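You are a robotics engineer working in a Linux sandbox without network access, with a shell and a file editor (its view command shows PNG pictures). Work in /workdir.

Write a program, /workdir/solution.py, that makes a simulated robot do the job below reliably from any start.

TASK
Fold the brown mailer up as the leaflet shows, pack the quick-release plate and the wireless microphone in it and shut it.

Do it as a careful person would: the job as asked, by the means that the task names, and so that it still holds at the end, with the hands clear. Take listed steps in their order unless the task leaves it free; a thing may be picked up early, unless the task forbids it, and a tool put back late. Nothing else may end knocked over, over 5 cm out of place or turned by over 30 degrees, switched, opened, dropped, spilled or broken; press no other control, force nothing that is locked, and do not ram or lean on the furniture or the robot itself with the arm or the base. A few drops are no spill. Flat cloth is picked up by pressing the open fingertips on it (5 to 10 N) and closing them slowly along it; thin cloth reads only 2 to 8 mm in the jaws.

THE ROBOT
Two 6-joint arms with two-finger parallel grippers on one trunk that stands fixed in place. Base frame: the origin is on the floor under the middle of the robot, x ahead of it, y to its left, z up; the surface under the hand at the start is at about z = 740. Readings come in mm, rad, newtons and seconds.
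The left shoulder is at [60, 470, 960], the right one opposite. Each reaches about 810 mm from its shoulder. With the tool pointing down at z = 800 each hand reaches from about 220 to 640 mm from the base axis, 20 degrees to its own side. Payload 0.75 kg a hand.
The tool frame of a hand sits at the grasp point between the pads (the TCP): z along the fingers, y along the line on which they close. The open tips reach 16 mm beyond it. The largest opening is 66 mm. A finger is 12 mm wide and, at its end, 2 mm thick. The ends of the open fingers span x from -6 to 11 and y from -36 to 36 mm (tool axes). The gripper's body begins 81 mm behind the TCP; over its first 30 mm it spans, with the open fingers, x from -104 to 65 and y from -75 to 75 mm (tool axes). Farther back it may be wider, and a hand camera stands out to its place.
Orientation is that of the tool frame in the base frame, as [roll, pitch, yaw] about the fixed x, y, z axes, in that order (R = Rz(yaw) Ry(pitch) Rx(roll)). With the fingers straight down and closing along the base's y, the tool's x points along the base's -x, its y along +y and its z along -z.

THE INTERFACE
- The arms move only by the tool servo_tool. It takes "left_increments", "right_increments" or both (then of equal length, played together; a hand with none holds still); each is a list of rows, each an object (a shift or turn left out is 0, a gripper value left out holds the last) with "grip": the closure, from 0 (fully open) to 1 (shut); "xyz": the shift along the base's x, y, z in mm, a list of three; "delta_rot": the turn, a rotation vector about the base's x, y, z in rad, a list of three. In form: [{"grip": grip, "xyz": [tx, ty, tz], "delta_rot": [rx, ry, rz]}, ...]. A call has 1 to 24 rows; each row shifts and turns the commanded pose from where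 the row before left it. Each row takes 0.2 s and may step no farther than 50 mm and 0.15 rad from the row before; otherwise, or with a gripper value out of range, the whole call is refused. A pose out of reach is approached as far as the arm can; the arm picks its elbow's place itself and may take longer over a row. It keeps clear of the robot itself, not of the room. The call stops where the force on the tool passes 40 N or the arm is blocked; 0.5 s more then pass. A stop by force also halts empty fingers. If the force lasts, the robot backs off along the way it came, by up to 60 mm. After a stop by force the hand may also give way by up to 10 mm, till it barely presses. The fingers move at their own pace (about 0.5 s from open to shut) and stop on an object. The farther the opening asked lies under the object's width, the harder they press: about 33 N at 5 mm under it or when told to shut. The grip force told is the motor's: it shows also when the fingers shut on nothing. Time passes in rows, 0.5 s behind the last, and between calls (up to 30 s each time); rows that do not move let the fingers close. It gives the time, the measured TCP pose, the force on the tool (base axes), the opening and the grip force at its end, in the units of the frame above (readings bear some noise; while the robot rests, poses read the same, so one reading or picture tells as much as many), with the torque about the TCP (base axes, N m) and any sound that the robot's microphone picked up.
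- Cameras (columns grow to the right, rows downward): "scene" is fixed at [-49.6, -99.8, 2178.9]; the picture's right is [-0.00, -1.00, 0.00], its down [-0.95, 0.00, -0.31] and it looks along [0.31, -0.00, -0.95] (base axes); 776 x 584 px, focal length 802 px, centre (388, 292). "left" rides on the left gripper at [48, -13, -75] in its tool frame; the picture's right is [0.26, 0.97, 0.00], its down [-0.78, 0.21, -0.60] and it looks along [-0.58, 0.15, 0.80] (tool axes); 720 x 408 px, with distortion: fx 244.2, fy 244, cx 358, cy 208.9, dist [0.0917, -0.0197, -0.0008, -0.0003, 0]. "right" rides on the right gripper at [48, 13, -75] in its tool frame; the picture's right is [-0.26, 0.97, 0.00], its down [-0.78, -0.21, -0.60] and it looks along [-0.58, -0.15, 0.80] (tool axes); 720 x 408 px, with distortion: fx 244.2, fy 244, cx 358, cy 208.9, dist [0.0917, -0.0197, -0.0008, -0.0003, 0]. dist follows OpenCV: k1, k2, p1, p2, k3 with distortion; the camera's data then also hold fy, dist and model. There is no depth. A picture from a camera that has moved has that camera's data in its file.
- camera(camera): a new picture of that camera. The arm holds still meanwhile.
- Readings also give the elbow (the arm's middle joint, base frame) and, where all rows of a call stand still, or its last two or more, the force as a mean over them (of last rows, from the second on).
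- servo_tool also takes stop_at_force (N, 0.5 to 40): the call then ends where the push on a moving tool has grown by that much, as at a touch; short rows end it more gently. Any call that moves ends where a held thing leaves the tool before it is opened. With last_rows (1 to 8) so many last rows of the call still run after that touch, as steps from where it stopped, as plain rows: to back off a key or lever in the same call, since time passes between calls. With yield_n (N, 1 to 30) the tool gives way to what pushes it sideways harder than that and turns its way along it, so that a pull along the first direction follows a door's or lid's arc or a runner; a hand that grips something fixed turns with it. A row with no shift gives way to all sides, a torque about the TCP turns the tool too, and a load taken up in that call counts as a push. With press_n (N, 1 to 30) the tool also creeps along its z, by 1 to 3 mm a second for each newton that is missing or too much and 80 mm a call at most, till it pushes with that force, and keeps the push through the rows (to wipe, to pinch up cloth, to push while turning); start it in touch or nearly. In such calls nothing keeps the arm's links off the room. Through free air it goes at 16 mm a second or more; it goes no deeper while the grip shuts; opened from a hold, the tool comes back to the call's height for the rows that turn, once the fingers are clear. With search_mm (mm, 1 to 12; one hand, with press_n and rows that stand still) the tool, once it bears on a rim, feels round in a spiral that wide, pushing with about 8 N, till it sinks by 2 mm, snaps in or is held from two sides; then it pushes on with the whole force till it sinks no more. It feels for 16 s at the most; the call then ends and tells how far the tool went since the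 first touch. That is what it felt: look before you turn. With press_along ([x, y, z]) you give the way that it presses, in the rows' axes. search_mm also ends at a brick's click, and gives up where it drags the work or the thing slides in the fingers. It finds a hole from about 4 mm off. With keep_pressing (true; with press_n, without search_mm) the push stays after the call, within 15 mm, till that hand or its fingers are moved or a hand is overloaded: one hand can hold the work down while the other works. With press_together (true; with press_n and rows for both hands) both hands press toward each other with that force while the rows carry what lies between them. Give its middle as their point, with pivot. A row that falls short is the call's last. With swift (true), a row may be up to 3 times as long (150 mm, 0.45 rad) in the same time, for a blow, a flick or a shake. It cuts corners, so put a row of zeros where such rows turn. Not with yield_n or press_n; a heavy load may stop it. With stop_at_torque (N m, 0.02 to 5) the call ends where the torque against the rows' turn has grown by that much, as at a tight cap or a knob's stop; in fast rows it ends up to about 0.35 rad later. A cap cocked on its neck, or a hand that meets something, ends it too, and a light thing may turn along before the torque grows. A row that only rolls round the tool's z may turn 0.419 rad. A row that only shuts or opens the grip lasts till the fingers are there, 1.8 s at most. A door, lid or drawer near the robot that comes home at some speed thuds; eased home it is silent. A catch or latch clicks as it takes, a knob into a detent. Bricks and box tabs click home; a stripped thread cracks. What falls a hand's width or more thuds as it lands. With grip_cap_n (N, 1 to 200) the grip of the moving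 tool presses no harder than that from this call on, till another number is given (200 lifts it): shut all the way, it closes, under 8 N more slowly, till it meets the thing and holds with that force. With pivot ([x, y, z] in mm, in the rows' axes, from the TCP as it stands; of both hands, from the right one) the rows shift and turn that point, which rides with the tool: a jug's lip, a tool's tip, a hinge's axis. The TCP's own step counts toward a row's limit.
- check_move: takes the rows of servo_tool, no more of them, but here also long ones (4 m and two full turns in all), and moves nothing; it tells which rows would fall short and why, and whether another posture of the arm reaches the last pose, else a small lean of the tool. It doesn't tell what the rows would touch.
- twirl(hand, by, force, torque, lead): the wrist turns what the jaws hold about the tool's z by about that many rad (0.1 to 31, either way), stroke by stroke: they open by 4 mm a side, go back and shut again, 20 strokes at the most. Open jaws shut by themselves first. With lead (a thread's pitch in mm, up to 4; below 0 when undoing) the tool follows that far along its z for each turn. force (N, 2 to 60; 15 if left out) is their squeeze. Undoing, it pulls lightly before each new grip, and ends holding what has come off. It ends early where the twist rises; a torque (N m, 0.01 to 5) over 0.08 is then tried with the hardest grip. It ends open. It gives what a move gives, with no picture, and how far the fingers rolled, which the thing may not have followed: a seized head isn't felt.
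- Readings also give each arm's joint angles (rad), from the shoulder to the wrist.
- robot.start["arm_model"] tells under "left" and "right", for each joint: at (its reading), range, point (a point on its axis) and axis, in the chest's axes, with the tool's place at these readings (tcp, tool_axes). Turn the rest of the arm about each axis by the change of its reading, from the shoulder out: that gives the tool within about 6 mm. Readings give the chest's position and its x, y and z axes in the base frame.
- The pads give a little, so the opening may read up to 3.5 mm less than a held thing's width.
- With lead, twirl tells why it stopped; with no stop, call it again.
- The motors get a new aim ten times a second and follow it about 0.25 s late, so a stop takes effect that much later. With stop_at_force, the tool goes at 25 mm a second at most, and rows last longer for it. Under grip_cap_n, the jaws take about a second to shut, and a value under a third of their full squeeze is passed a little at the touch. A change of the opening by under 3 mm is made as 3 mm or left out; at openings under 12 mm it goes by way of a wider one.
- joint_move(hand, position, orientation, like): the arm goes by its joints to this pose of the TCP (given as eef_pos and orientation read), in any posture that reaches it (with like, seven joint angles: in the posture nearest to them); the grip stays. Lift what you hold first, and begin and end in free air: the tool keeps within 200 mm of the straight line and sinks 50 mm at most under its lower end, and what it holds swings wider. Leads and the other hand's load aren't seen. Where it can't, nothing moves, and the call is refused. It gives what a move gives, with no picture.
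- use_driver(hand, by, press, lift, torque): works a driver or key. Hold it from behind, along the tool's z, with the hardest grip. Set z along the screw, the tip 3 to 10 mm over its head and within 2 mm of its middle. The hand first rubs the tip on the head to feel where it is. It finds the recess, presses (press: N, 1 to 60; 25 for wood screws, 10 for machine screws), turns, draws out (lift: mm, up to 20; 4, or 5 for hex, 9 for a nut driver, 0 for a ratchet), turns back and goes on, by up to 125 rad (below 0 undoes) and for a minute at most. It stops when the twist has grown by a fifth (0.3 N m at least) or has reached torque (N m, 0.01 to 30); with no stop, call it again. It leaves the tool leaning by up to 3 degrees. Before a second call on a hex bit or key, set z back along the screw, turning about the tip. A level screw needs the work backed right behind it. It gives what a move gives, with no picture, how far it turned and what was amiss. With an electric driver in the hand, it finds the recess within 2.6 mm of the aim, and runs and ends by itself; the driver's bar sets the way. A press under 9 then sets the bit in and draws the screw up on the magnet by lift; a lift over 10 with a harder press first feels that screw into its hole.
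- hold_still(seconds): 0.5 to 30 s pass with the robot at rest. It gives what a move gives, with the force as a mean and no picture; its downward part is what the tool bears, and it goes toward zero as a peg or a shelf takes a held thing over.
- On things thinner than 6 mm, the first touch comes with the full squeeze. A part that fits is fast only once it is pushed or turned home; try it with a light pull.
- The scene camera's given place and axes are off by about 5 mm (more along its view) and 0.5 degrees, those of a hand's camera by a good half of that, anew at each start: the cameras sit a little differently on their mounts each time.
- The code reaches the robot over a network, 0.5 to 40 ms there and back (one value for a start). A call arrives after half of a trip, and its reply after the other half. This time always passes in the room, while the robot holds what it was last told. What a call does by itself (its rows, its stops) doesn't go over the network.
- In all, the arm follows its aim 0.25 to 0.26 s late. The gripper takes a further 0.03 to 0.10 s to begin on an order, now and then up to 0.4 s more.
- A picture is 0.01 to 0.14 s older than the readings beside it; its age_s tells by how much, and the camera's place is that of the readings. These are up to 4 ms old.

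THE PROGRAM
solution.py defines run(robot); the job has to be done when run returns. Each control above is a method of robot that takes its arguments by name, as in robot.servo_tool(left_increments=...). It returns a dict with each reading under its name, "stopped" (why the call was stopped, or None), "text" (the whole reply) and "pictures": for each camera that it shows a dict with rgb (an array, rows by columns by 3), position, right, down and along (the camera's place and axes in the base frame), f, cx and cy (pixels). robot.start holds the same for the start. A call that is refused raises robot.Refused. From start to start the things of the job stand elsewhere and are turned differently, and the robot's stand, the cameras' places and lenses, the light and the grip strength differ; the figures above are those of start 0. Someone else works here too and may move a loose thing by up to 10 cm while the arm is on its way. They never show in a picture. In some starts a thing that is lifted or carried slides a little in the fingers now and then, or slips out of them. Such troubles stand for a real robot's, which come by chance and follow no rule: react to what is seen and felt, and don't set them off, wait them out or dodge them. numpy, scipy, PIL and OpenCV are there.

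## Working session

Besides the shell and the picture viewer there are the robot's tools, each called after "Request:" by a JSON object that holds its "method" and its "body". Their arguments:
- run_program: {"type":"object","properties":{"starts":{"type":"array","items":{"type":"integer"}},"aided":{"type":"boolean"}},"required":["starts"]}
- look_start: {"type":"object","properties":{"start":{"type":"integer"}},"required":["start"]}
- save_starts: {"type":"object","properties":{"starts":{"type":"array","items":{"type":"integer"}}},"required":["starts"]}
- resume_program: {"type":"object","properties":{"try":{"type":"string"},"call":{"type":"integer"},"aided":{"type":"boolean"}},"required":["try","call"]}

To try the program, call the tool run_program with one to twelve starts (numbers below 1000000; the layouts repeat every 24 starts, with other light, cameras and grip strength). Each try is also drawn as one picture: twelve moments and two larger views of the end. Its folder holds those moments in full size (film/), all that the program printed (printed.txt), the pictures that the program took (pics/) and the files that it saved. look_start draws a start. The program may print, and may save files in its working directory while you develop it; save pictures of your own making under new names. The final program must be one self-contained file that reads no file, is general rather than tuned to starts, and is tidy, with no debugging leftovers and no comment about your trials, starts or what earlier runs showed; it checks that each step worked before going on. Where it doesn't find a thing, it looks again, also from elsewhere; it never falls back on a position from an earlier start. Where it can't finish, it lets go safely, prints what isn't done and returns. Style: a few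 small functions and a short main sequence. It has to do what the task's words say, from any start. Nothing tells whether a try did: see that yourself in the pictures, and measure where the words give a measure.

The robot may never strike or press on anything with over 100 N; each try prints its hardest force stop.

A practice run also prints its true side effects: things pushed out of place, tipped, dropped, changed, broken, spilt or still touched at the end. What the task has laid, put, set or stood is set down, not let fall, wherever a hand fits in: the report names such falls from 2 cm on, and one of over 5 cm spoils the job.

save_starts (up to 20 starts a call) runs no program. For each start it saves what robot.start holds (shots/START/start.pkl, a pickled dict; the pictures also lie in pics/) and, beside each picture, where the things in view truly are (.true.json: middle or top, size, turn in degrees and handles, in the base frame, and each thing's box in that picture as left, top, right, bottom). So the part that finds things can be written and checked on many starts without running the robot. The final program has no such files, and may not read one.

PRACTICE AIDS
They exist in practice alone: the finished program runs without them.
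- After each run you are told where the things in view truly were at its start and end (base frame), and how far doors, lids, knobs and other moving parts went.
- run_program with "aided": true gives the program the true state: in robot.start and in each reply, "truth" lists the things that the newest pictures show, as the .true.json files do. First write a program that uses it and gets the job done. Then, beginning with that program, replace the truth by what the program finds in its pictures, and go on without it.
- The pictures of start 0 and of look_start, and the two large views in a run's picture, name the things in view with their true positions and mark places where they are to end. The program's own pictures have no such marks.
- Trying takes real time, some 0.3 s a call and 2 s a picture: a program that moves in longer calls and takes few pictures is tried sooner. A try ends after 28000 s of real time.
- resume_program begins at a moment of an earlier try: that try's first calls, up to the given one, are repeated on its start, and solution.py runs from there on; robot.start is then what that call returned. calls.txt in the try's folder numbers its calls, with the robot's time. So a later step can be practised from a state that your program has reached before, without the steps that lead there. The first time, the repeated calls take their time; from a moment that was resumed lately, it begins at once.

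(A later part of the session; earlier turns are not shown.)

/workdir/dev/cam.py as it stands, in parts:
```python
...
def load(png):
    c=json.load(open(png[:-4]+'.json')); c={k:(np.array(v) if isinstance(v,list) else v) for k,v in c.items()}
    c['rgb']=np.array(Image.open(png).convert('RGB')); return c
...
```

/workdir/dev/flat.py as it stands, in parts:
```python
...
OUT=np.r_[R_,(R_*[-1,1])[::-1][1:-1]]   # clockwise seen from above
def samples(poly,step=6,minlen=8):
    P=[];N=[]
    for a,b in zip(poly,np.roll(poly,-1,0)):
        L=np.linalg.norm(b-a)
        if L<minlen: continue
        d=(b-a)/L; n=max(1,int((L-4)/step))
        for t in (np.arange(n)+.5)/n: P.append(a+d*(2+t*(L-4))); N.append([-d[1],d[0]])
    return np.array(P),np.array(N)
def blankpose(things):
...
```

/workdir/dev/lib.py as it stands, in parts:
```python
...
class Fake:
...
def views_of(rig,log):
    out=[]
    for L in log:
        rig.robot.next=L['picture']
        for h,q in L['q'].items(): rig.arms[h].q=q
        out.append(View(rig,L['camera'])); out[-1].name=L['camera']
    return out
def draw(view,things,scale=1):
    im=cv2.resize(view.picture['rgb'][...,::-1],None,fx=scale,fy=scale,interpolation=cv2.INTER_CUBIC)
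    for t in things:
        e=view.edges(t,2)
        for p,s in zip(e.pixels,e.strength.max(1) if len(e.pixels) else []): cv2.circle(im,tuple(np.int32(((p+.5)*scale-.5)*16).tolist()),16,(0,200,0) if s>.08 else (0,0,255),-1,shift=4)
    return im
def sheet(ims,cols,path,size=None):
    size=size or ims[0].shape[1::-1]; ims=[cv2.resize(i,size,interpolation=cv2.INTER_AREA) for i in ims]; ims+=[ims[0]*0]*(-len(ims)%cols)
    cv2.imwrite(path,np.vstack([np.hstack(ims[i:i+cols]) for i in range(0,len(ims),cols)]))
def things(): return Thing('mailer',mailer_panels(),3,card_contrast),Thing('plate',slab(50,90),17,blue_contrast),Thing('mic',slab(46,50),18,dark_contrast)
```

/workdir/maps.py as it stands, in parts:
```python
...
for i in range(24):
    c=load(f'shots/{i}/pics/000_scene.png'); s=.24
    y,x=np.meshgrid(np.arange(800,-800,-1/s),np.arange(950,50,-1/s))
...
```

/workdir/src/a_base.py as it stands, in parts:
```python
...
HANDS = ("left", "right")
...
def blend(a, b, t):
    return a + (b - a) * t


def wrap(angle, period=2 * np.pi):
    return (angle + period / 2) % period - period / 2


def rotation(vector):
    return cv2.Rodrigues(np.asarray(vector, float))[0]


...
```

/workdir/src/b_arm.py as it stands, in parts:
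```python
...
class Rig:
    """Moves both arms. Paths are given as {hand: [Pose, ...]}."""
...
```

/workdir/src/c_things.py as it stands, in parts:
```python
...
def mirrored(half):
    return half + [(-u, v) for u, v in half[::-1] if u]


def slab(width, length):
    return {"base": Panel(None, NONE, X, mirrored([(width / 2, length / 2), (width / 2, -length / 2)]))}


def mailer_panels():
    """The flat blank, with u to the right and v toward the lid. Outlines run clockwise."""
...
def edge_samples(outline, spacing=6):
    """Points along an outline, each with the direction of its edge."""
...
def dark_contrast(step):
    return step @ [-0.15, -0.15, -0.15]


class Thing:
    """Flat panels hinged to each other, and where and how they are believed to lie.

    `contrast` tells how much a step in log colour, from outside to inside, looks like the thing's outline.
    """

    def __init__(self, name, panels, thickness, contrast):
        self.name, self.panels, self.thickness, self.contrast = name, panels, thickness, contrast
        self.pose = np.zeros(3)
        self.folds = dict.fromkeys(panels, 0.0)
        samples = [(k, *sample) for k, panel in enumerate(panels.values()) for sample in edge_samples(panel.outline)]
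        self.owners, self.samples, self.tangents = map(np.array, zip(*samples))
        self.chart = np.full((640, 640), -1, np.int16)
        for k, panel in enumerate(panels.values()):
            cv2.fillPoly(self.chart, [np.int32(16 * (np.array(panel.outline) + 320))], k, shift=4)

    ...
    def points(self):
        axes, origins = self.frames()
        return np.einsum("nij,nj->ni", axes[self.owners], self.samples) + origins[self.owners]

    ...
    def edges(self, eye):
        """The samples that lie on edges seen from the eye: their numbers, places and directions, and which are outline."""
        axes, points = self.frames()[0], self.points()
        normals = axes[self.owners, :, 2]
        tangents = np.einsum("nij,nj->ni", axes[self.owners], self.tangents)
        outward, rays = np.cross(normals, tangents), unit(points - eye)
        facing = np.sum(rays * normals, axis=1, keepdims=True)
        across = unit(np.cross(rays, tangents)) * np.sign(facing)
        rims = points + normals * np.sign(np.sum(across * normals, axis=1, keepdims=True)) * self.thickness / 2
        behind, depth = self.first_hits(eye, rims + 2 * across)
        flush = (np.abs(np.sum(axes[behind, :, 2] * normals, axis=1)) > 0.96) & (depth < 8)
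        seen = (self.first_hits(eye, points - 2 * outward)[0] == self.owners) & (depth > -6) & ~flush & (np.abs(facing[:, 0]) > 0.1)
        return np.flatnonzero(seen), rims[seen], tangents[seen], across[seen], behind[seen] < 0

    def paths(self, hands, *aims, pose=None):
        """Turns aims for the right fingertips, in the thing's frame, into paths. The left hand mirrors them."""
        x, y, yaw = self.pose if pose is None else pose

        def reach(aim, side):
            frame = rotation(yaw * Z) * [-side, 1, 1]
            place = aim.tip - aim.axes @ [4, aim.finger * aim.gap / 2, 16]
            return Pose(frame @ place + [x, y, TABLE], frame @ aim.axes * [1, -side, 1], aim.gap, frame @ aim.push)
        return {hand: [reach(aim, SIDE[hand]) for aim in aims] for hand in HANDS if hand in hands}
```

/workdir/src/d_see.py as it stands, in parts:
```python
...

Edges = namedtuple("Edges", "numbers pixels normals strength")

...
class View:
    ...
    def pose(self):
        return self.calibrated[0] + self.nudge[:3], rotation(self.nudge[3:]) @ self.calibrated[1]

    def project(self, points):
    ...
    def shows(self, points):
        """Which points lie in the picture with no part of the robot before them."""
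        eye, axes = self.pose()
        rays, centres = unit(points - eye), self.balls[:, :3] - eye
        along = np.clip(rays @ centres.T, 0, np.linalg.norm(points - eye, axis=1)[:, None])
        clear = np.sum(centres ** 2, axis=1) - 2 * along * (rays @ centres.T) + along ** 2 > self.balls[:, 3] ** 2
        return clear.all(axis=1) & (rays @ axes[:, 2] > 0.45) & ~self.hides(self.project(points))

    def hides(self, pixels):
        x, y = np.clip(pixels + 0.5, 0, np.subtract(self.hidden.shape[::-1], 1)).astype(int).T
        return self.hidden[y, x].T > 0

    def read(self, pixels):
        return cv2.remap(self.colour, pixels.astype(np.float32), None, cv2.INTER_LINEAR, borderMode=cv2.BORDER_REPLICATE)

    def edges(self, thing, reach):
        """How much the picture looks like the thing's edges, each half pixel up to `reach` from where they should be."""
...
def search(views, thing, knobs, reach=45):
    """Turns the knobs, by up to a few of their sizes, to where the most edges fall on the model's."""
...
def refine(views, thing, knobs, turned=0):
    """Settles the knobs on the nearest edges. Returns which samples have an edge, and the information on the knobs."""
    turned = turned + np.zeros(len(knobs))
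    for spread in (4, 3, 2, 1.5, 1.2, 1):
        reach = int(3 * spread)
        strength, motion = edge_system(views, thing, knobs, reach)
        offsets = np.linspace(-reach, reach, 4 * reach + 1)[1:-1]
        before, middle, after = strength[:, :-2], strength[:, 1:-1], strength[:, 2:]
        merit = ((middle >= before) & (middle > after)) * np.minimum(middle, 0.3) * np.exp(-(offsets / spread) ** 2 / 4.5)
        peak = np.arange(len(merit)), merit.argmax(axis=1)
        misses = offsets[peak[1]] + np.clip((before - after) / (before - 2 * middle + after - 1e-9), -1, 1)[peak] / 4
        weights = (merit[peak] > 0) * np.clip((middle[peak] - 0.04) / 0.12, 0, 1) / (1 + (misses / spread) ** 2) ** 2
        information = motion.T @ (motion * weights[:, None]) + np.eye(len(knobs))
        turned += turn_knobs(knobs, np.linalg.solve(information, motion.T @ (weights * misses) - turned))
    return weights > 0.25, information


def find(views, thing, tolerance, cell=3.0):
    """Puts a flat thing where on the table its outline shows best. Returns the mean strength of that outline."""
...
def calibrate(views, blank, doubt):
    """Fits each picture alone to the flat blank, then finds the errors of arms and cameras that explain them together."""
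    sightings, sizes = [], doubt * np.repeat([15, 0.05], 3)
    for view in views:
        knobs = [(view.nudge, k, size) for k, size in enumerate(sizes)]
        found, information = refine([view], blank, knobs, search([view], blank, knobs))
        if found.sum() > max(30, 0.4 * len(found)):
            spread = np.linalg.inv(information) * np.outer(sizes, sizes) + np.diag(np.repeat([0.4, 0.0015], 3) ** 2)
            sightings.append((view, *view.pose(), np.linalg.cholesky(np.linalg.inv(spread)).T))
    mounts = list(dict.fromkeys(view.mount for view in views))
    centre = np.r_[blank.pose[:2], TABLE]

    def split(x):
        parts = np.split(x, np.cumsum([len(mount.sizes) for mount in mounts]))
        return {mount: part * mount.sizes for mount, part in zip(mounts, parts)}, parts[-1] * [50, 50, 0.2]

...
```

View /workdir/v/s_38.png

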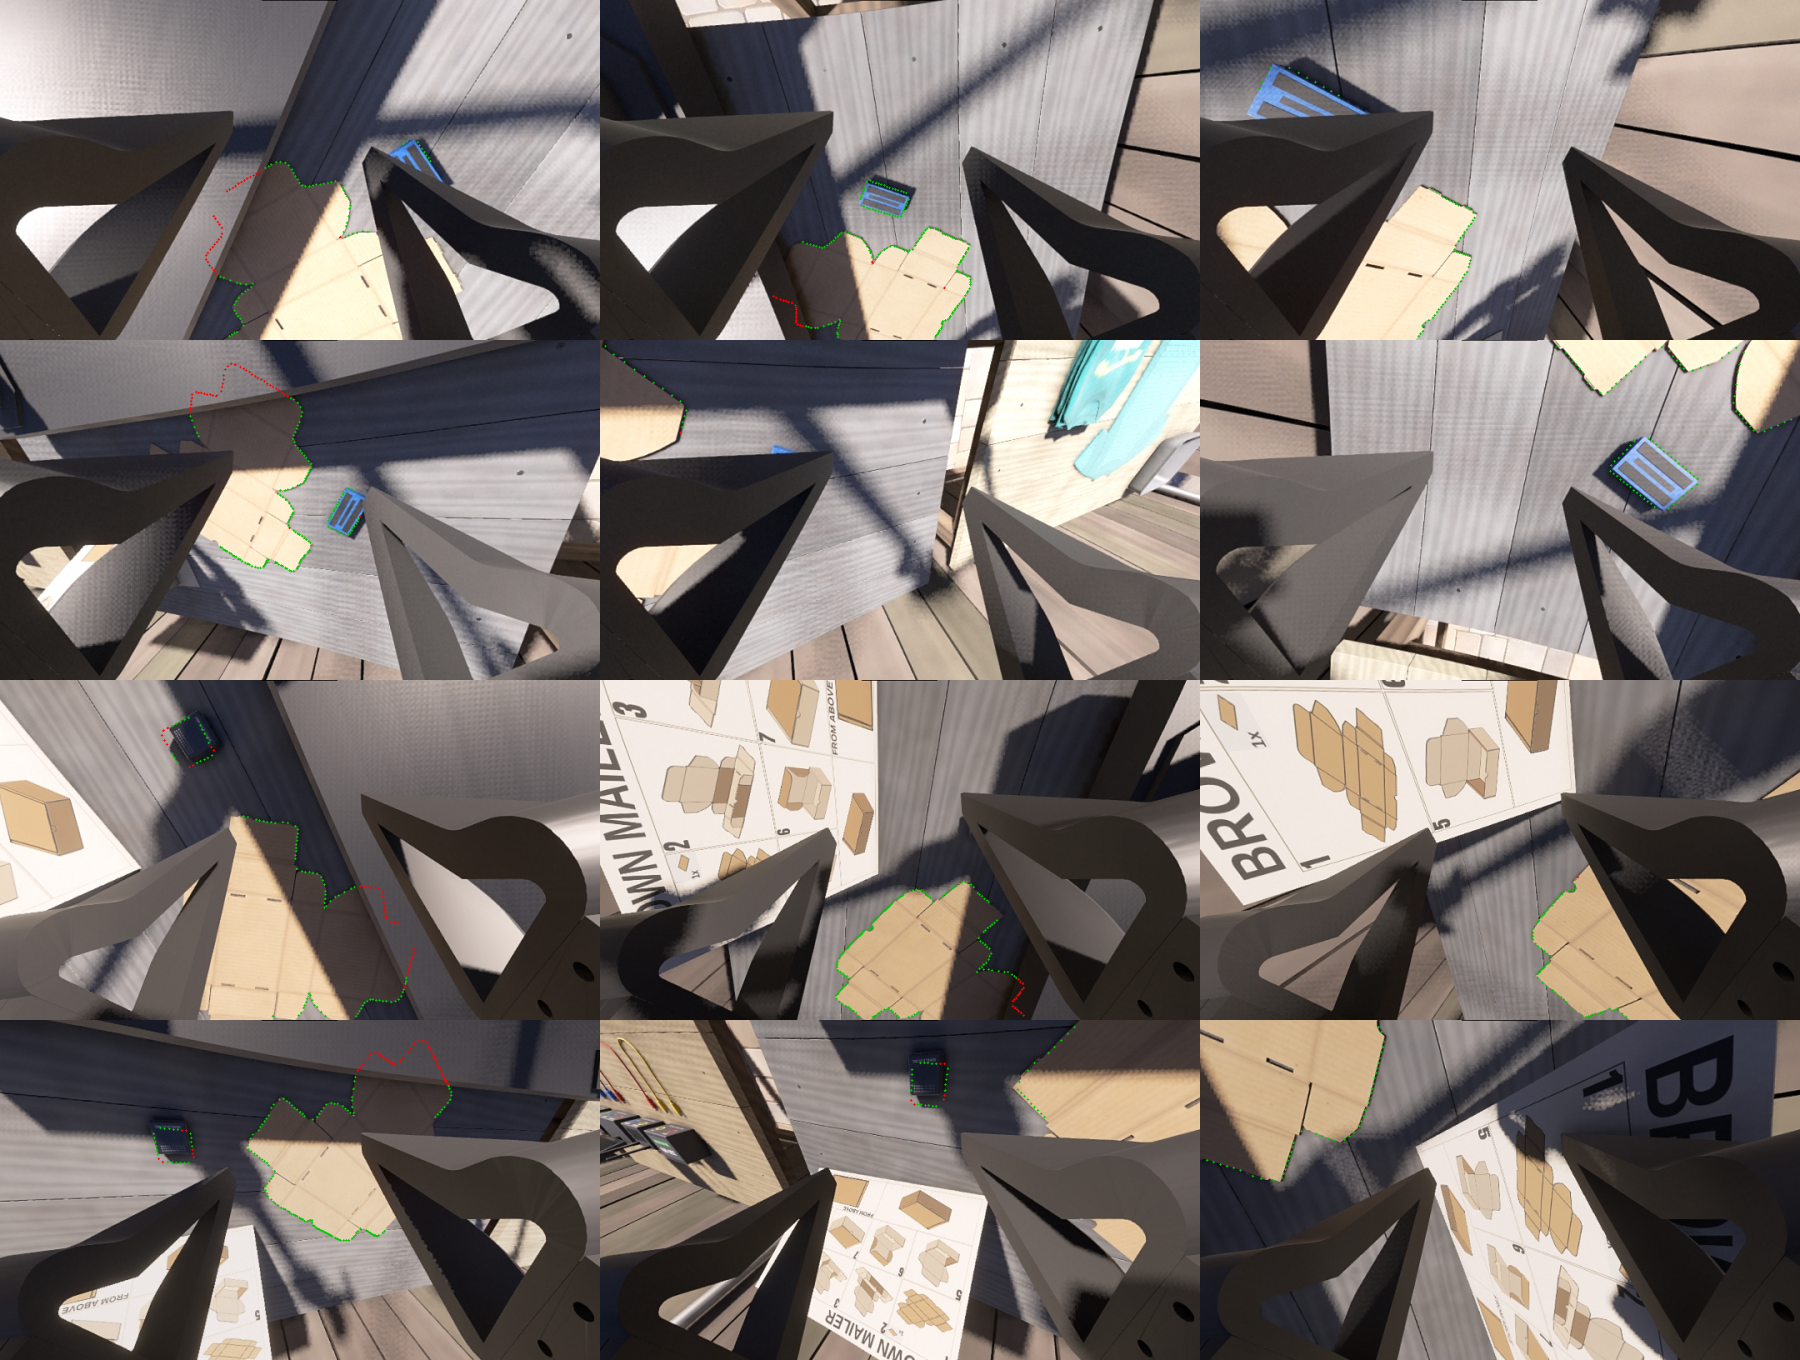

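```bash
cd /workdir; cat > t11.py <<'E'
exec(open('dev/lib.py').read())
ims=[]
for f in sys.argv[1:]:
    D=pickle.load(open(f+'/survey.pkl','rb')); rig=Rig(Fake(D['start'])); V=views_of(rig,D['log']); box,plate,mic=things(); T=D['truth']; tp=np.array(blankpose(T.values()))
    box.pose[:]=tp
    for d in (1,.3): calibrate(V,box,d)
    n='wireless microphone'; mic.pose[:]=np.r_[T[n]['centre'][:2],np.radians(T[n]['yaw'])]+(box.pose-tp)*[1,1,0]; c=np.r_[mic.pose[:2],749][None]; k=0
    for v in V:
        if v.shows(c)[0] and k<4:
            p=(v.project(c)[0]*3).astype(int); im=np.pad(draw(v,[mic],3),((120,120),(120,120),(0,0))); ims.append(np.uint8(255*(im[p[1]:p[1]+240,p[0]:p[0]+240]/255)**.6)); k+=1
    ims+=[ims[0]*0]*(4-k)
sheet(ims,4,'v/a.png')
E
python3 t11.py runs/066_*
```

```text
(no output)
```

View /workdir/v/a.png

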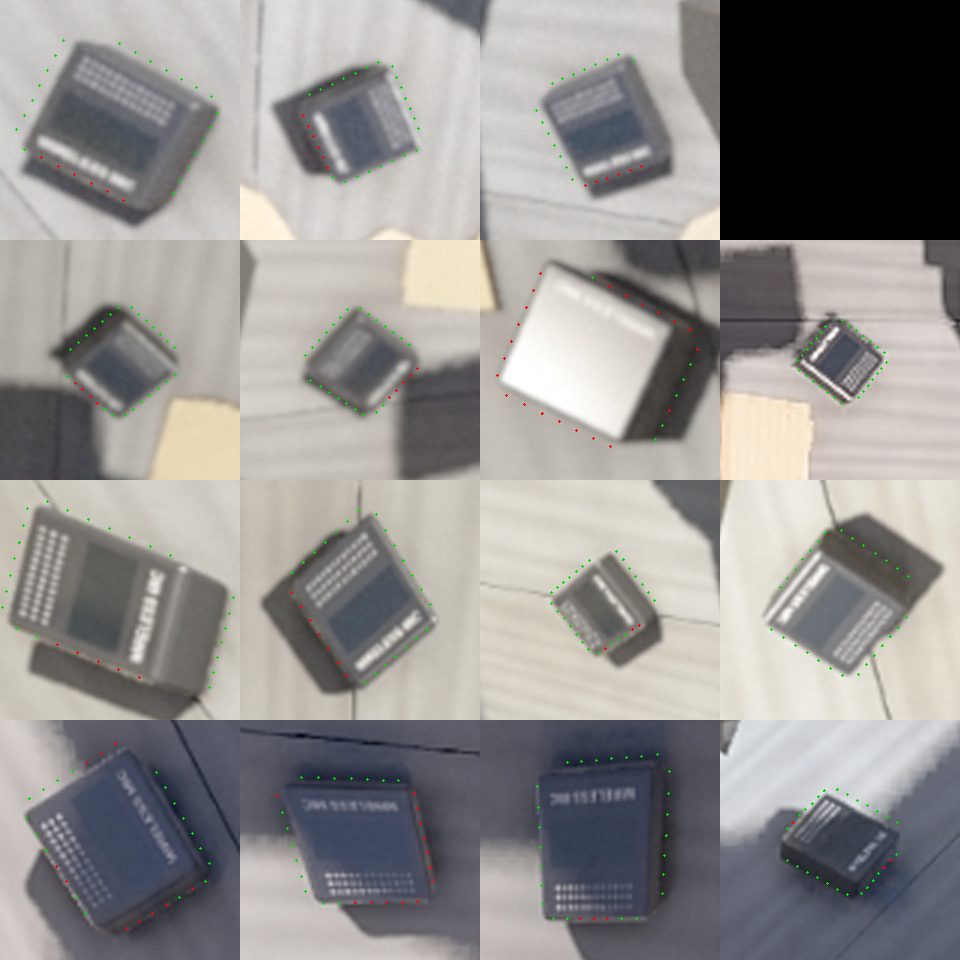

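```bash
cd /workdir; cat > t12.py <<'E'
exec(open('dev/lib.py').read())
ims=[];S=[]
for f in sys.argv[1:]:
    D=pickle.load(open(f+'/survey.pkl','rb')); rig=Rig(Fake(D['start'])); V=views_of(rig,D['log']); box,plate,mic=things(); T=D['truth']; tp=np.array(blankpose(T.values()))
    box.pose[:]=tp
    for d in (1,.3): calibrate(V,box,d)
    for th,n,W,L in ((mic,'wireless microphone',40,40),(plate,'quick-release plate',40,60)):
      p=np.r_[T[n]['centre'][:2],np.radians(T[n]['yaw'])]+(box.pose-tp)*[1,1,0]
      u,w=np.meshgrid(np.arange(-60,60,.5),np.arange(60,-60,-.5)); P=np.stack([u,w,0*u],-1).reshape(-1,3)@rotation(p[2]*Z).T+[p[0],p[1],758]; A=[]
      for v in V:
        if v.shows(np.r_[p[:2],749][None])[0]:
            c=v.read(v.project(P).reshape(240,240,2)); c-=c[80:160,80:160].mean(); c[~v.shows(P).reshape(240,240)]=np.nan; A.append(c)
      im=np.uint8(np.clip(100+90*np.nan_to_num(np.nanmean(A,0)),0,255))[...,::-1].copy(); im[::20,::20]=(0,0,255); ims.append(im)
sheet(ims[::2]+ims[1::2],4,'v/a.png')
E
python3 t12.py runs/066_* 2>&1 | grep -v -i warn
```

```text
(no output)
```

View /workdir/v/a.png

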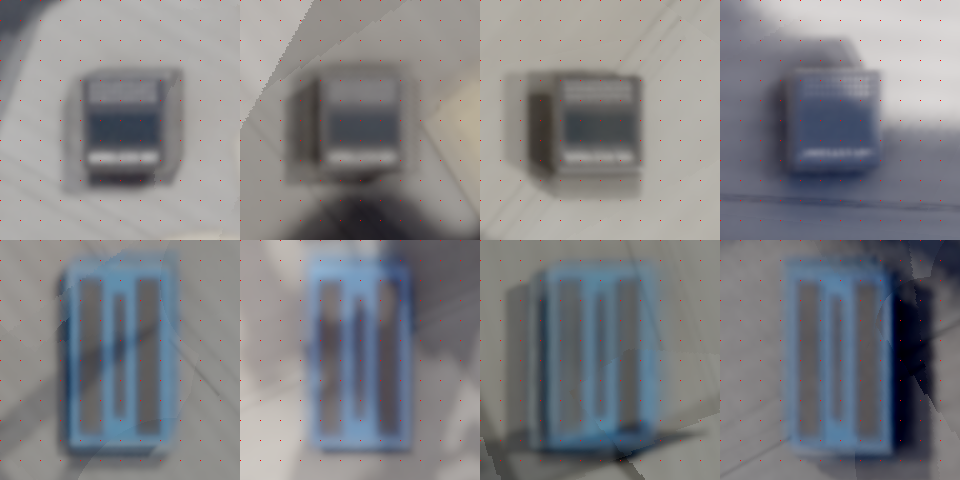

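```bash
cd /workdir; python3 - <<'E'
s=open('src/c_things.py').read()
s=s.replace('''    `contrast` tells how much a step in log colour, from outside to inside, looks like the thing's outline.
    """

    def __init__(self, name, panels, thickness, contrast):''','''    `contrast` tells how much a step in log colour, from outside to inside, looks like the thing's outline.
    `marks` are the outlines of patches on its top that look like its surroundings.
    """

    def __init__(self, name, panels, thickness, contrast, marks=()):''')
s=s.replace('''        self.owners, self.samples, self.tangents = map(np.array, zip(*samples))
''','''        samples += [(0, point + Z * thickness / 2, -along) for mark in marks for point, along in edge_samples(mark)]
        self.owners, self.samples, self.tangents = map(np.array, zip(*samples))
        self.printed = self.samples[:, 2] > 0
''')
s=s.replace('''        rims = points + normals * np.sign(np.sum(across * normals, axis=1, keepdims=True)) * self.thickness / 2
''','''        rims = points + normals * (np.sign(np.sum(across * normals, axis=1)) * ~self.printed)[:, None] * self.thickness / 2
''')
s=s.replace('''        return np.flatnonzero(seen), rims[seen], tangents[seen], across[seen], behind[seen] < 0
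''','''        seen |= self.printed
        return np.flatnonzero(seen), rims[seen], tangents[seen], across[seen], ((behind < 0) | self.printed)[seen]
''')
s=s.replace('''    def paths(self''','''    def paths(self''')
s+='''

def make_things():
    marks = [mirrored([(17, -14.5), (17, -19.5)]), mirrored([(16, 21), (16, 9)])]
    return (Thing("the mailer", mailer_panels(), 3, card_contrast),
            {"left": Thing("the quick-release plate", slab(50, 90), 17, blue_contrast),
             "right": Thing("the microphone", slab(46, 50), 18, dark_contrast, marks)})
'''
s=s.replace("return step @ [-0.15, -0.15, -0.15]","return step @ [-0.2, -0.2, -0.2]")
open('src/c_things.py','w').write(s)
s=open('src/d_see.py').read()
s=s.replace("        return clear.all(axis=1) & (rays @ axes[:, 2] > 0.45) & ~self.hides(self.project(points))",
"""        past_platform = blend(points[:, 0], eye[0], (PLATFORM[1] - points[:, 2]) / (eye[2] - points[:, 2])) > PLATFORM[0]
        return clear.all(axis=1) & past_platform & (rays @ axes[:, 2] > 0.45) & ~self.hides(self.project(points))""")
s=s.replace('Edges = namedtuple','PLATFORM = 180, 830\n\nEdges = namedtuple')
s=s.replace('"""Settles the knobs on the nearest edges. Returns which samples have an edge, and the information on the knobs."""','"""Settles the knobs on the nearest edges. Returns each sample\'s support (0 to 1) and the information on the knobs."""').replace("return weights > 0.25, information","return weights, information")
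s=s.replace('''        found, information = refine([view], blank, knobs, search([view], blank, knobs))
        if found.sum() > max(30, 0.4 * len(found)):''','''        support, information = refine([view], blank, knobs, search([view], blank, knobs))
        if support.sum() > max(25, 0.35 * len(support)):''')
s+='''

def pose_knobs(thing, shift, spin):
    return [(thing.pose, k, size) for k, size in enumerate((shift, shift, spin))]


def locate(views, item):
    """Finds an item anywhere on the table. Returns the share of its edges that show there."""
    find(views, item, 6)
    rough, fits = item.pose.copy(), []
    for quarter in range(4):
        item.pose[:] = rough + quarter * np.pi / 2 * Z
        knobs = pose_knobs(item, 10, 0.15)
        support = refine(views, item, knobs, search(views, item, knobs, 25))[0]
        fits.append((support.sum() / (len(support) + 10), *item.pose))
    item.pose[:] = max(fits)[1:]
    return max(fits)[0]
'''
open('src/d_see.py','w').write(s)
s=open('dev/lib.py').read().split('def things()')[0]+"def things():\n    b,i=make_things(); return b,i['left'],i['right']\n"
open('dev/lib.py','w').write(s)
E
cat > t10.py <<'E'
exec(open('dev/lib.py').read())
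for f in sys.argv[1:]:
    D=pickle.load(open(f+'/survey.pkl','rb')); rig=Rig(Fake(D['start'])); V=views_of(rig,D['log']); box,plate,mic=things(); T=D['truth']; tp=np.array(blankpose(T.values()))
    err=lambda t,p,per=2*np.pi: np.r_[(t.pose-p)[:2],np.degrees(wrap((t.pose-p)[2],per))]
    s=find(V,box,12); print(f,'find %.3f'%s,err(box,tp),end=' ')
    for d in (1,.3): r=calibrate(V,box,d)
    print('cal',err(box,tp),' '.join(f'{v.name[0]}{m:.0f}' for v,m in r))
    for th,n,per in ((plate,'quick-release plate',np.pi),(mic,'wireless microphone',2*np.pi)):
        p=np.r_[T[n]['centre'][:2],np.radians(T[n]['yaw'])]+(box.pose-tp)*[1,1,0]; t=time.time(); s=locate(V,th); print('  ',th.name,'%.2f'%s,err(th,p,per),'%.1fs'%(time.time()-t),end='')
        for v in V:
            th.pose[:]=p
            if v.name!='scene' and v.shows(np.r_[p[:2],749][None])[0] and np.linalg.norm(v.pose()[0]-[*p[:2],749])<420: s=locate([v],th); print(' | %.2f'%s,err(th,p,per).round(),end='')
        print()
    for h in HANDS:
        F=[x for x in D['fr'] if x[0]==h]; A=np.array([np.sign(q-p) for _,p,q,r,k in F]); E=np.array([(r-q)/k for _,p,q,r,k in F])*1000
        print('  ',h,'err/load',E.mean(0),'by way',(A*(E-E.mean(0))).mean(0),'sd',E.std(0))
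E
python3 t10.py runs/066_*
```

```text
runs/066_start24 find 0.188 [ 2.5 -8.2  0.2] cal [ 2.1 -0.5 -0. ] l1 l2 l2 l0 r1 r1 r1 r1 r1 r1 s1
   the quick-release plate 0.50 [ 1.  -1.5 -0.4] 2.2s | 0.43 [ 2.  1. -1.] | 0.48 [ 1. -1.  0.] | 0.65 [-2. -6. -1.]
   the microphone 0.38 [ 1.5  1.6 -0.1] 2.3s | 0.40 [2. 1. 1.] | 0.29 [  3.  -1. -10.] | 0.17 [257.  60. 148.]
   left err/load [-1.   2.3  2.7  1.8  0.2 -3.3] by way [-3.7 -2.6 -1.  -5.  -6.4 -5.7] sd [3.9 2.8 1.3 6.  6.5 6.4]
   right err/load [-0.1  2.5  2.9  0.4  0.2 -2.2] by way [-4.6 -2.9 -1.5 -5.9 -4.8 -7.1] sd [4.7 3.2 2.1 7.4 5.7 8.3]
runs/066_start29 find 0.185 [-4.  -4.  -0.1] cal [4.9 2.6 0.1] l1 l1 l2 l2 l1 r1 r1 r1 r2 r1 s1
   the quick-release plate 0.63 [ 0.2  0.2 -0.1] 2.5s | 0.56 [ 1. -0. -0.] | 0.47 [0. 0. 0.]
   the microphone 0.36 [2.4 0.5 0.4] 2.3s | 0.10 [20.  9. -8.]
   left err/load [-0.2  2.6  2.5  1.5  1.1 -2.2] by way [-2.8 -2.9 -1.1 -6.  -4.9 -5.2] sd [2.9 3.1 1.7 6.6 6.  5.6]
   right err/load [-0.4  2.4  2.6  0.1  1.1 -2.2] by way [-3.5 -3.1 -1.1 -5.8 -7.5 -5.1] sd [3.5 3.3 1.5 6.6 7.7 5.5]
runs/066_start32 find 0.123 [-2.3 -1.2  0.5] cal [-13.    0.4  -0.1] l1 l1 l0 r1 r2 r1 r2 r1 s1
   the quick-release plate 0.28 [ 2.9 -2.3 -1.3] 1.9s | 0.47 [ 3. -1. -1.] | 0.52 [10. -2. -1.]
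   the microphone 0.39 [ 0.9  2.3 -2.8] 1.9s | 0.30 [ 2.  3. -8.] | 0.48 [ 1.  3. -5.]
   left err/load [ 0.3  2.5  3.1  0.1 -0.7 -1.8] by way [-4.5 -3.3 -1.3 -5.6 -6.2 -5.6] sd [4.5 3.6 1.9 6.6 6.5 6. ]
   right err/load [-0.7  2.3  2.5  2.1  1.1 -2.3] by way [-4.  -2.4 -0.8 -6.  -8.4 -5.7] sd [4.1 2.6 1.2 7.2 8.8 6.3]
runs/066_start38 find 0.149 [-4.3  2.  -1.4] cal [ 6.6  0.8 -0. ] l2 l1 l1 l1 l1 r1 r1 r1 r1 r0 s1
   the quick-release plate 0.54 [-0.  -1.3  0.1] 2.2s | 0.58 [ 1. -1.  0.]
   the microphone 0.29 [0.4 3.3 0.2] 2.1s | 0.34 [ -3.   4. 179.] | 0.24 [ 0.  4. -3.] | 0.30 [ -2.   3. 180.]
   left err/load [ 0.1  2.3  3.2  0.8 -1.9 -1.7] by way [-3.7 -2.9 -1.1 -6.8 -5.1 -3.6] sd [3.9 3.  1.5 7.4 5.2 4.2]
   right err/load [-0.1  2.4  2.6  0.6  0.8 -0.3] by way [-2.9 -3.1 -1.2 -5.4 -7.  -5.3] sd [3.1 3.4 1.6 6.  7.3 5.9]
```

```bash
cd /workdir
cat > t13.py <<'E'
exec(open('dev/lib.py').read())
import flat,cam
ims=[]
for i in range(24):
    c=cam.load(f'shots/{i}/pics/000_scene.png'); y,x=np.meshgrid(np.arange(50,-500,-2.5),np.arange(850,350,-2.5))
    m=cam.project(c,np.stack([x,y,0*x+740],-1)).astype(np.float32); im=cv2.remap(c['rgb'][...,::-1],m,None,cv2.INTER_LINEAR).copy()
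    px=lambda x,y: np.int32(np.c_[(50-y)/2.5,(850-x)/2.5])
    cv2.polylines(im,[px(418+flat.OUT[:,1],-flat.OUT[:,0])],True,(0,0,255)); cv2.circle(im,tuple(px(400,30)[0].tolist()),101,(255,0,0)); cv2.circle(im,tuple(px(400,-430)[0].tolist()),12,(0,255,0)); cv2.putText(im,str(i),(3,15),0,.5,(0,255,255),2); ims.append(im)
sheet(ims,6,'v/a.png')
E
python3 t13.py
```

```text
(no output)
```

View /workdir/v/a.png

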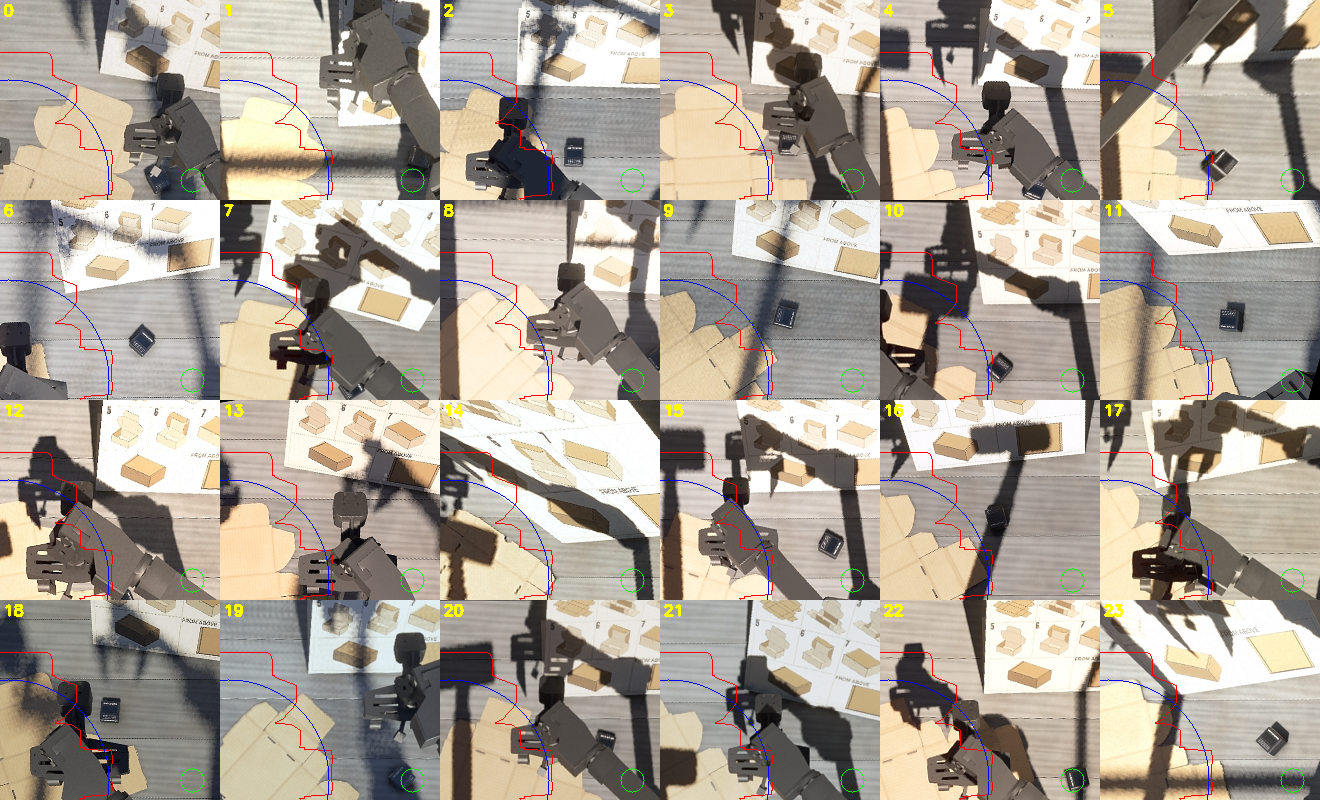

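```bash
cd /workdir; for r in 041 050 056; do echo == $r; grep -v "^##\|^   " runs/${r}_start13/printed.txt | sed 's/\.0//g; s/ lfe.* lbe[0-9]*//; s/ rfe[0-9]* rbe[0-9]*//' | cut -c1-150 | if [ $r = 041 ]; then head -22; elif [ $r = 050 ]; then tail -26; else cat; fi; done
```

```text
== 041
NEWS left joints allow a turn about the tool's z of [414, -1.92]
NEWS right joints allow a turn about the tool's z of [2.269, -3.665]
NEWS left joints allow a turn about the tool's z of [414, -1.92]
NEWS right joints allow a turn about the tool's z of [2.269, -3.665]
NEWS left joints allow a turn about the tool's z of [3.665, -2.269]
NEWS right joints allow a turn about the tool's z of [2.269, -3.665]
('drag', {'left': 0.3, 'right': -1.3}) [416, -2, 741] -90 0 |  | l[1,1,0]F[-12,8,8] r[3,-2,0]F[-13,-10,8]
NEWS left joints allow a turn about the tool's z of [3.665, -2.269]
NEWS right joints allow a turn about the tool's z of [2.269, -3.665]
drag [417, -2, 742] -90 0 |  | l[0,-1,0]F[0,1,-7] r[1,0,2]F[-1,-2,-7]
NEWS left joints allow a turn about the tool's z of [3.84, -2.269]
NEWS right joints allow a turn about the tool's z of [2.269, -3.84]
NEWS left joints allow a turn about the tool's z of [3.84, -2.269]
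NEWS right joints allow a turn about the tool's z of [2.269, -3.84]
NEWS left joints allow a turn about the tool's z of [3.84, -294]
NEWS right joints allow a turn about the tool's z of [294, -3.84]
('in', {'left': 0.7, 'right': -1.4}) [417, -2, 742] -90 0 |  | l[1,5,0]F[-8,16,13] r[2,-5,1]F[-8,-13,8]
NEWS left joints allow a turn about the tool's z of [2.618, -3.491]
NEWS right joints allow a turn about the tool's z of [3.491, -2.618]
up [417, -6, 742] -90 0 | lfe86 rfe94 | l[0,1,-2]F[0,-2,4] r[0,-3,-2]F[1,2,2]
NEWS left joints allow a turn about the tool's z of [3.84, -2.269]
NEWS right joints allow a turn about the tool's z of [2.269, -3.84]
== 050
170 [422, -4, 741] -89 0 | F66 B62 lfe1 | l[-1,1,1]F[9,-9,19] r[-4,1,-2]F[5,1,3]
170 [422, -3, 741] -89 0 | F66 B56 lfe1 | l[-1,1,1]F[7,-8,19] r[1,-2,-1]F[-11,-6,5]
out [422, -3, 741] -89 0 | F66 B55 lfe1 | l[-1,1,1]F[5,-5,20] r[-2,-1,-3]F[9,3,0]
170 [422, -3, 741] -89 0 | F66 B55 lfe171 | l[-4,0,-4]F[4,-1,3] r[-2,-2,1]F[2,2,21]
170 [422, -3, 741] -89 0 | F66 B57 | l[2,3,-2]F[-11,6,5] r[-2,-2,1]F[1,1,23]
out [422, -3, 741] -89 0 | F66 B56 | l[-2,0,-1]F[10,-3,-1] r[-2,-2,1]F[1,0,22]
('in', {'left': 0.9, 'right': -1.5}) [423, -3, 741] -89 0 | | l[1,5,0]F[-11,12,7] r[2,-6,1]F[-13,-12,10]
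up [425, -3, 741] -89 0 | lt12 li48 rt12 ri48 | l[4,4,4]F[10,-1,0] r[4,-5,4]F[10,0,1]
off [419, -3, 741] -89 0 | lt1 li21 rt1 ri21 | l[0,-1,1]F[-3,3,-7] r[1,0,0]F[-2,-2,-7]
25 [420, -4, 741] -89 0 | F66 B57 lt1 ro22 rt12 ri44 | l[-4,2,1]F[0,0,24] r[0,1,1]F[-2,-4,-7]
90 [420, -4, 741] -89 0 | F66 B57 lt1 ro92 rt9 ri38 | l[-4,2,1]F[-1,1,23] r[-1,0,-2]F[-7,-8,5]
touch [420, -4, 741] -89 0 | F66 B59 lt1 li21 ro94 rt9 ri37 | l[-1,-1,4]F[-1,1,16] r[-1,3,-2]F[-4,-4,3]
upright [420, -4, 741] -89 0 | F91 B86 rbe90 lt1 ro90 rt12 ri41 | l[-1,-2,-2]F[-5,4,15] r[-1,3,-3]F[-3,-4,3]
spread [420, -3, 741] -89 0 | F91 B86 rbe90 lt1 ro90 rt13 ri45 | l[-1,-2,-2]F[-4,2,14] r[-4,4,0]F[8,12,-1]
over [420, -3, 741] -89 0 | F91 B86 rbe90 lt1 ro90 rt22 ri103 | l[-1,-3,-2]F[-3,0,15] r[-1,-5,-7]F[-6,-8,4]
shut [421, -5, 742] -89 0 | F91 B87 rbe90 lo1 lt1 ro90 rt58 ri122 | l[-1,-3,-2]F[-3,2,14] r[0,0,-1]F[-8,-12,3]w8
seat [421, -5, 741] -89 0 | F91 B87 rbe90 lo1 lt1 li21 ro90 rt60 ri120 | l[-1,-3,-2]F[-3,2,14] r[-1,-1,4]F[-2,-6,18]w9
released [420, -6, 742] -90 0 | F91 B87 rbe90 ro90 rt60 ri120 L-1 | l[0,0,-3]F[9,-6,-3] r[-2,-2,0]F[6,10,1]w8
25 [421, -9, 742] -90 0 | F91 B87 rbe90 lo16 lt12 li45 ro90 rt60 ri119 | l[0,-1,-1]F[-1,3,-7] r[-1,-4,0]F[3,3,0]w8
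90 [421, -9, 741] -90 0 | F91 rbe90 lo88 lt10 li41 ro90 rt60 ri119 L-1 | l[-1,-2,-2]F[-8,7,6] r[-1,-5,0]F[1,3,1]w8
spread [421, -10, 741] -90 0 | F91 B87 rbe90 lo90 lt10 li41 ro90 rt60 ri119 | l[-3,-3,-1]F[7,-13,-1] r[-1,-5,0]F[3,4,0]w8
over [421, -10, 741] -90 0 | F91 B87 rbe90 lo90 lt77 li50 ro90 rt60 ri119 | l[0,4,-6]F[-8,9,5] r[-1,-6,0]F[2,3,0]w8
shut [419, -8, 741] -90 0 | F91 B87 rbe90 lo90 lt69 li111 ro90 rt60 ri120 | l[-1,-6,3]F[-4,6,5]w8 r[-3,-3,0]F[1,3,1]w8
NEWS heard click, click
seat [419, -8, 742] -90 0 | F91 B87 rbe90 lo90 lt81 li99 ro90 rt60 ri120 | l[-2,-5,8]F[-2,-1,20]w9 r[-3,-3,0]F[1,4,1]w8 click, click
left [388, -280, 816] -72 46 | F91 B88 rbe89 lo90 lt81 li98 ro88 rt41 ri107 L-1 | l[-1,1,-2]F[10,-6,-2] r[-1,1,-3]F[9,4,-2]
== 056
spread [419, -3, 741] -89 0 | F89 lt1 ro90 rt9 ri37 | l[-2,-2,-2]F[-4,3,14] r[-2,4,4]F[9,9,0]
bend [419, -3, 741] -89 0 | F89 lt1 ro90 rt50 ri45 | l[-2,-3,-2]F[-5,2,14]w6 r[-12,15,-5]F[-3,-9,6]
over [419, -3, 741] -89 0 | F89 B86 lt1 ro89 rt98 ri58 | l[-2,-3,-2]F[-4,1,15]w6 r[-2,1,-1]F[-5,-5,6]
shut [420, -2, 741] -89 0 | F90 B87 lo1 lt1 ro90 rt71 ri109 | l[-1,-3,-2]F[-2,0,15] r[2,2,2]F[-3,-6,7]w9
NEWS heard click, click
seat [420, -2, 741] -89 0 | F90 B87 lo1 lt1 ro90 rt80 ri100 | l[-1,-3,-2]F[-2,1,14]w6 r[0,2,6]F[0,-2,17]w9 click, click
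released [418, -4, 741] -89 0 | F90 B87 ro90 rt80 ri100 L-1 | l[-2,0,-3]F[9,-6,-2] r[-1,1,2]F[6,10,1]w8
25 [419, -8, 742] -89 0 | F90 lo17 lt12 li44 ro90 rt80 ri100 | l[0,-1,0]F[-1,3,-6] r[0,-3,2]F[3,5,1]w8
90 [419, -8, 741] -89 0 | F90 lo89 lt9 li39 ro90 rt80 ri100 | l[-2,-3,-1]F[-9,8,6] r[0,-4,2]F[3,2,0]w8
spread [419, -9, 741] -89 0 | F90 lo90 lt8 li35 ro90 rt80 ri100 | l[-1,-4,5]F[8,-10,0] r[0,-4,2]F[2,2,1]w8
bend [419, -9, 741] -89 0 | F90 lo90 lt53 li44 ro90 rt80 ri100 | l[-10,-14,-5]F[-5,11,4] r[-1,-4,2]F[2,1,2]w8
over [419, -9, 741] -89 0 | F90 B87 lo89 lt98 li58 ro90 rt80 ri100 | l[-1,-1,0]F[-4,3,6] r[-1,-4,2]F[0,2,1]w8
shut [419, -9, 741] -90 0 | F90 lo90 lt70 li110 ro90 rt80 ri100 | l[2,-2,3]F[-7,12,6]w8 r[-1,-4,2]F[1,2,2]w8
NEWS heard click, click
seat [418, -8, 741] -89 0 | F90 B88 lo90 lt80 li100 ro90 rt80 ri100 | l[-2,-1,-1]F[2,-3,12]w10 r[-2,-4,2]F[0,2,2]w8 click, click
```

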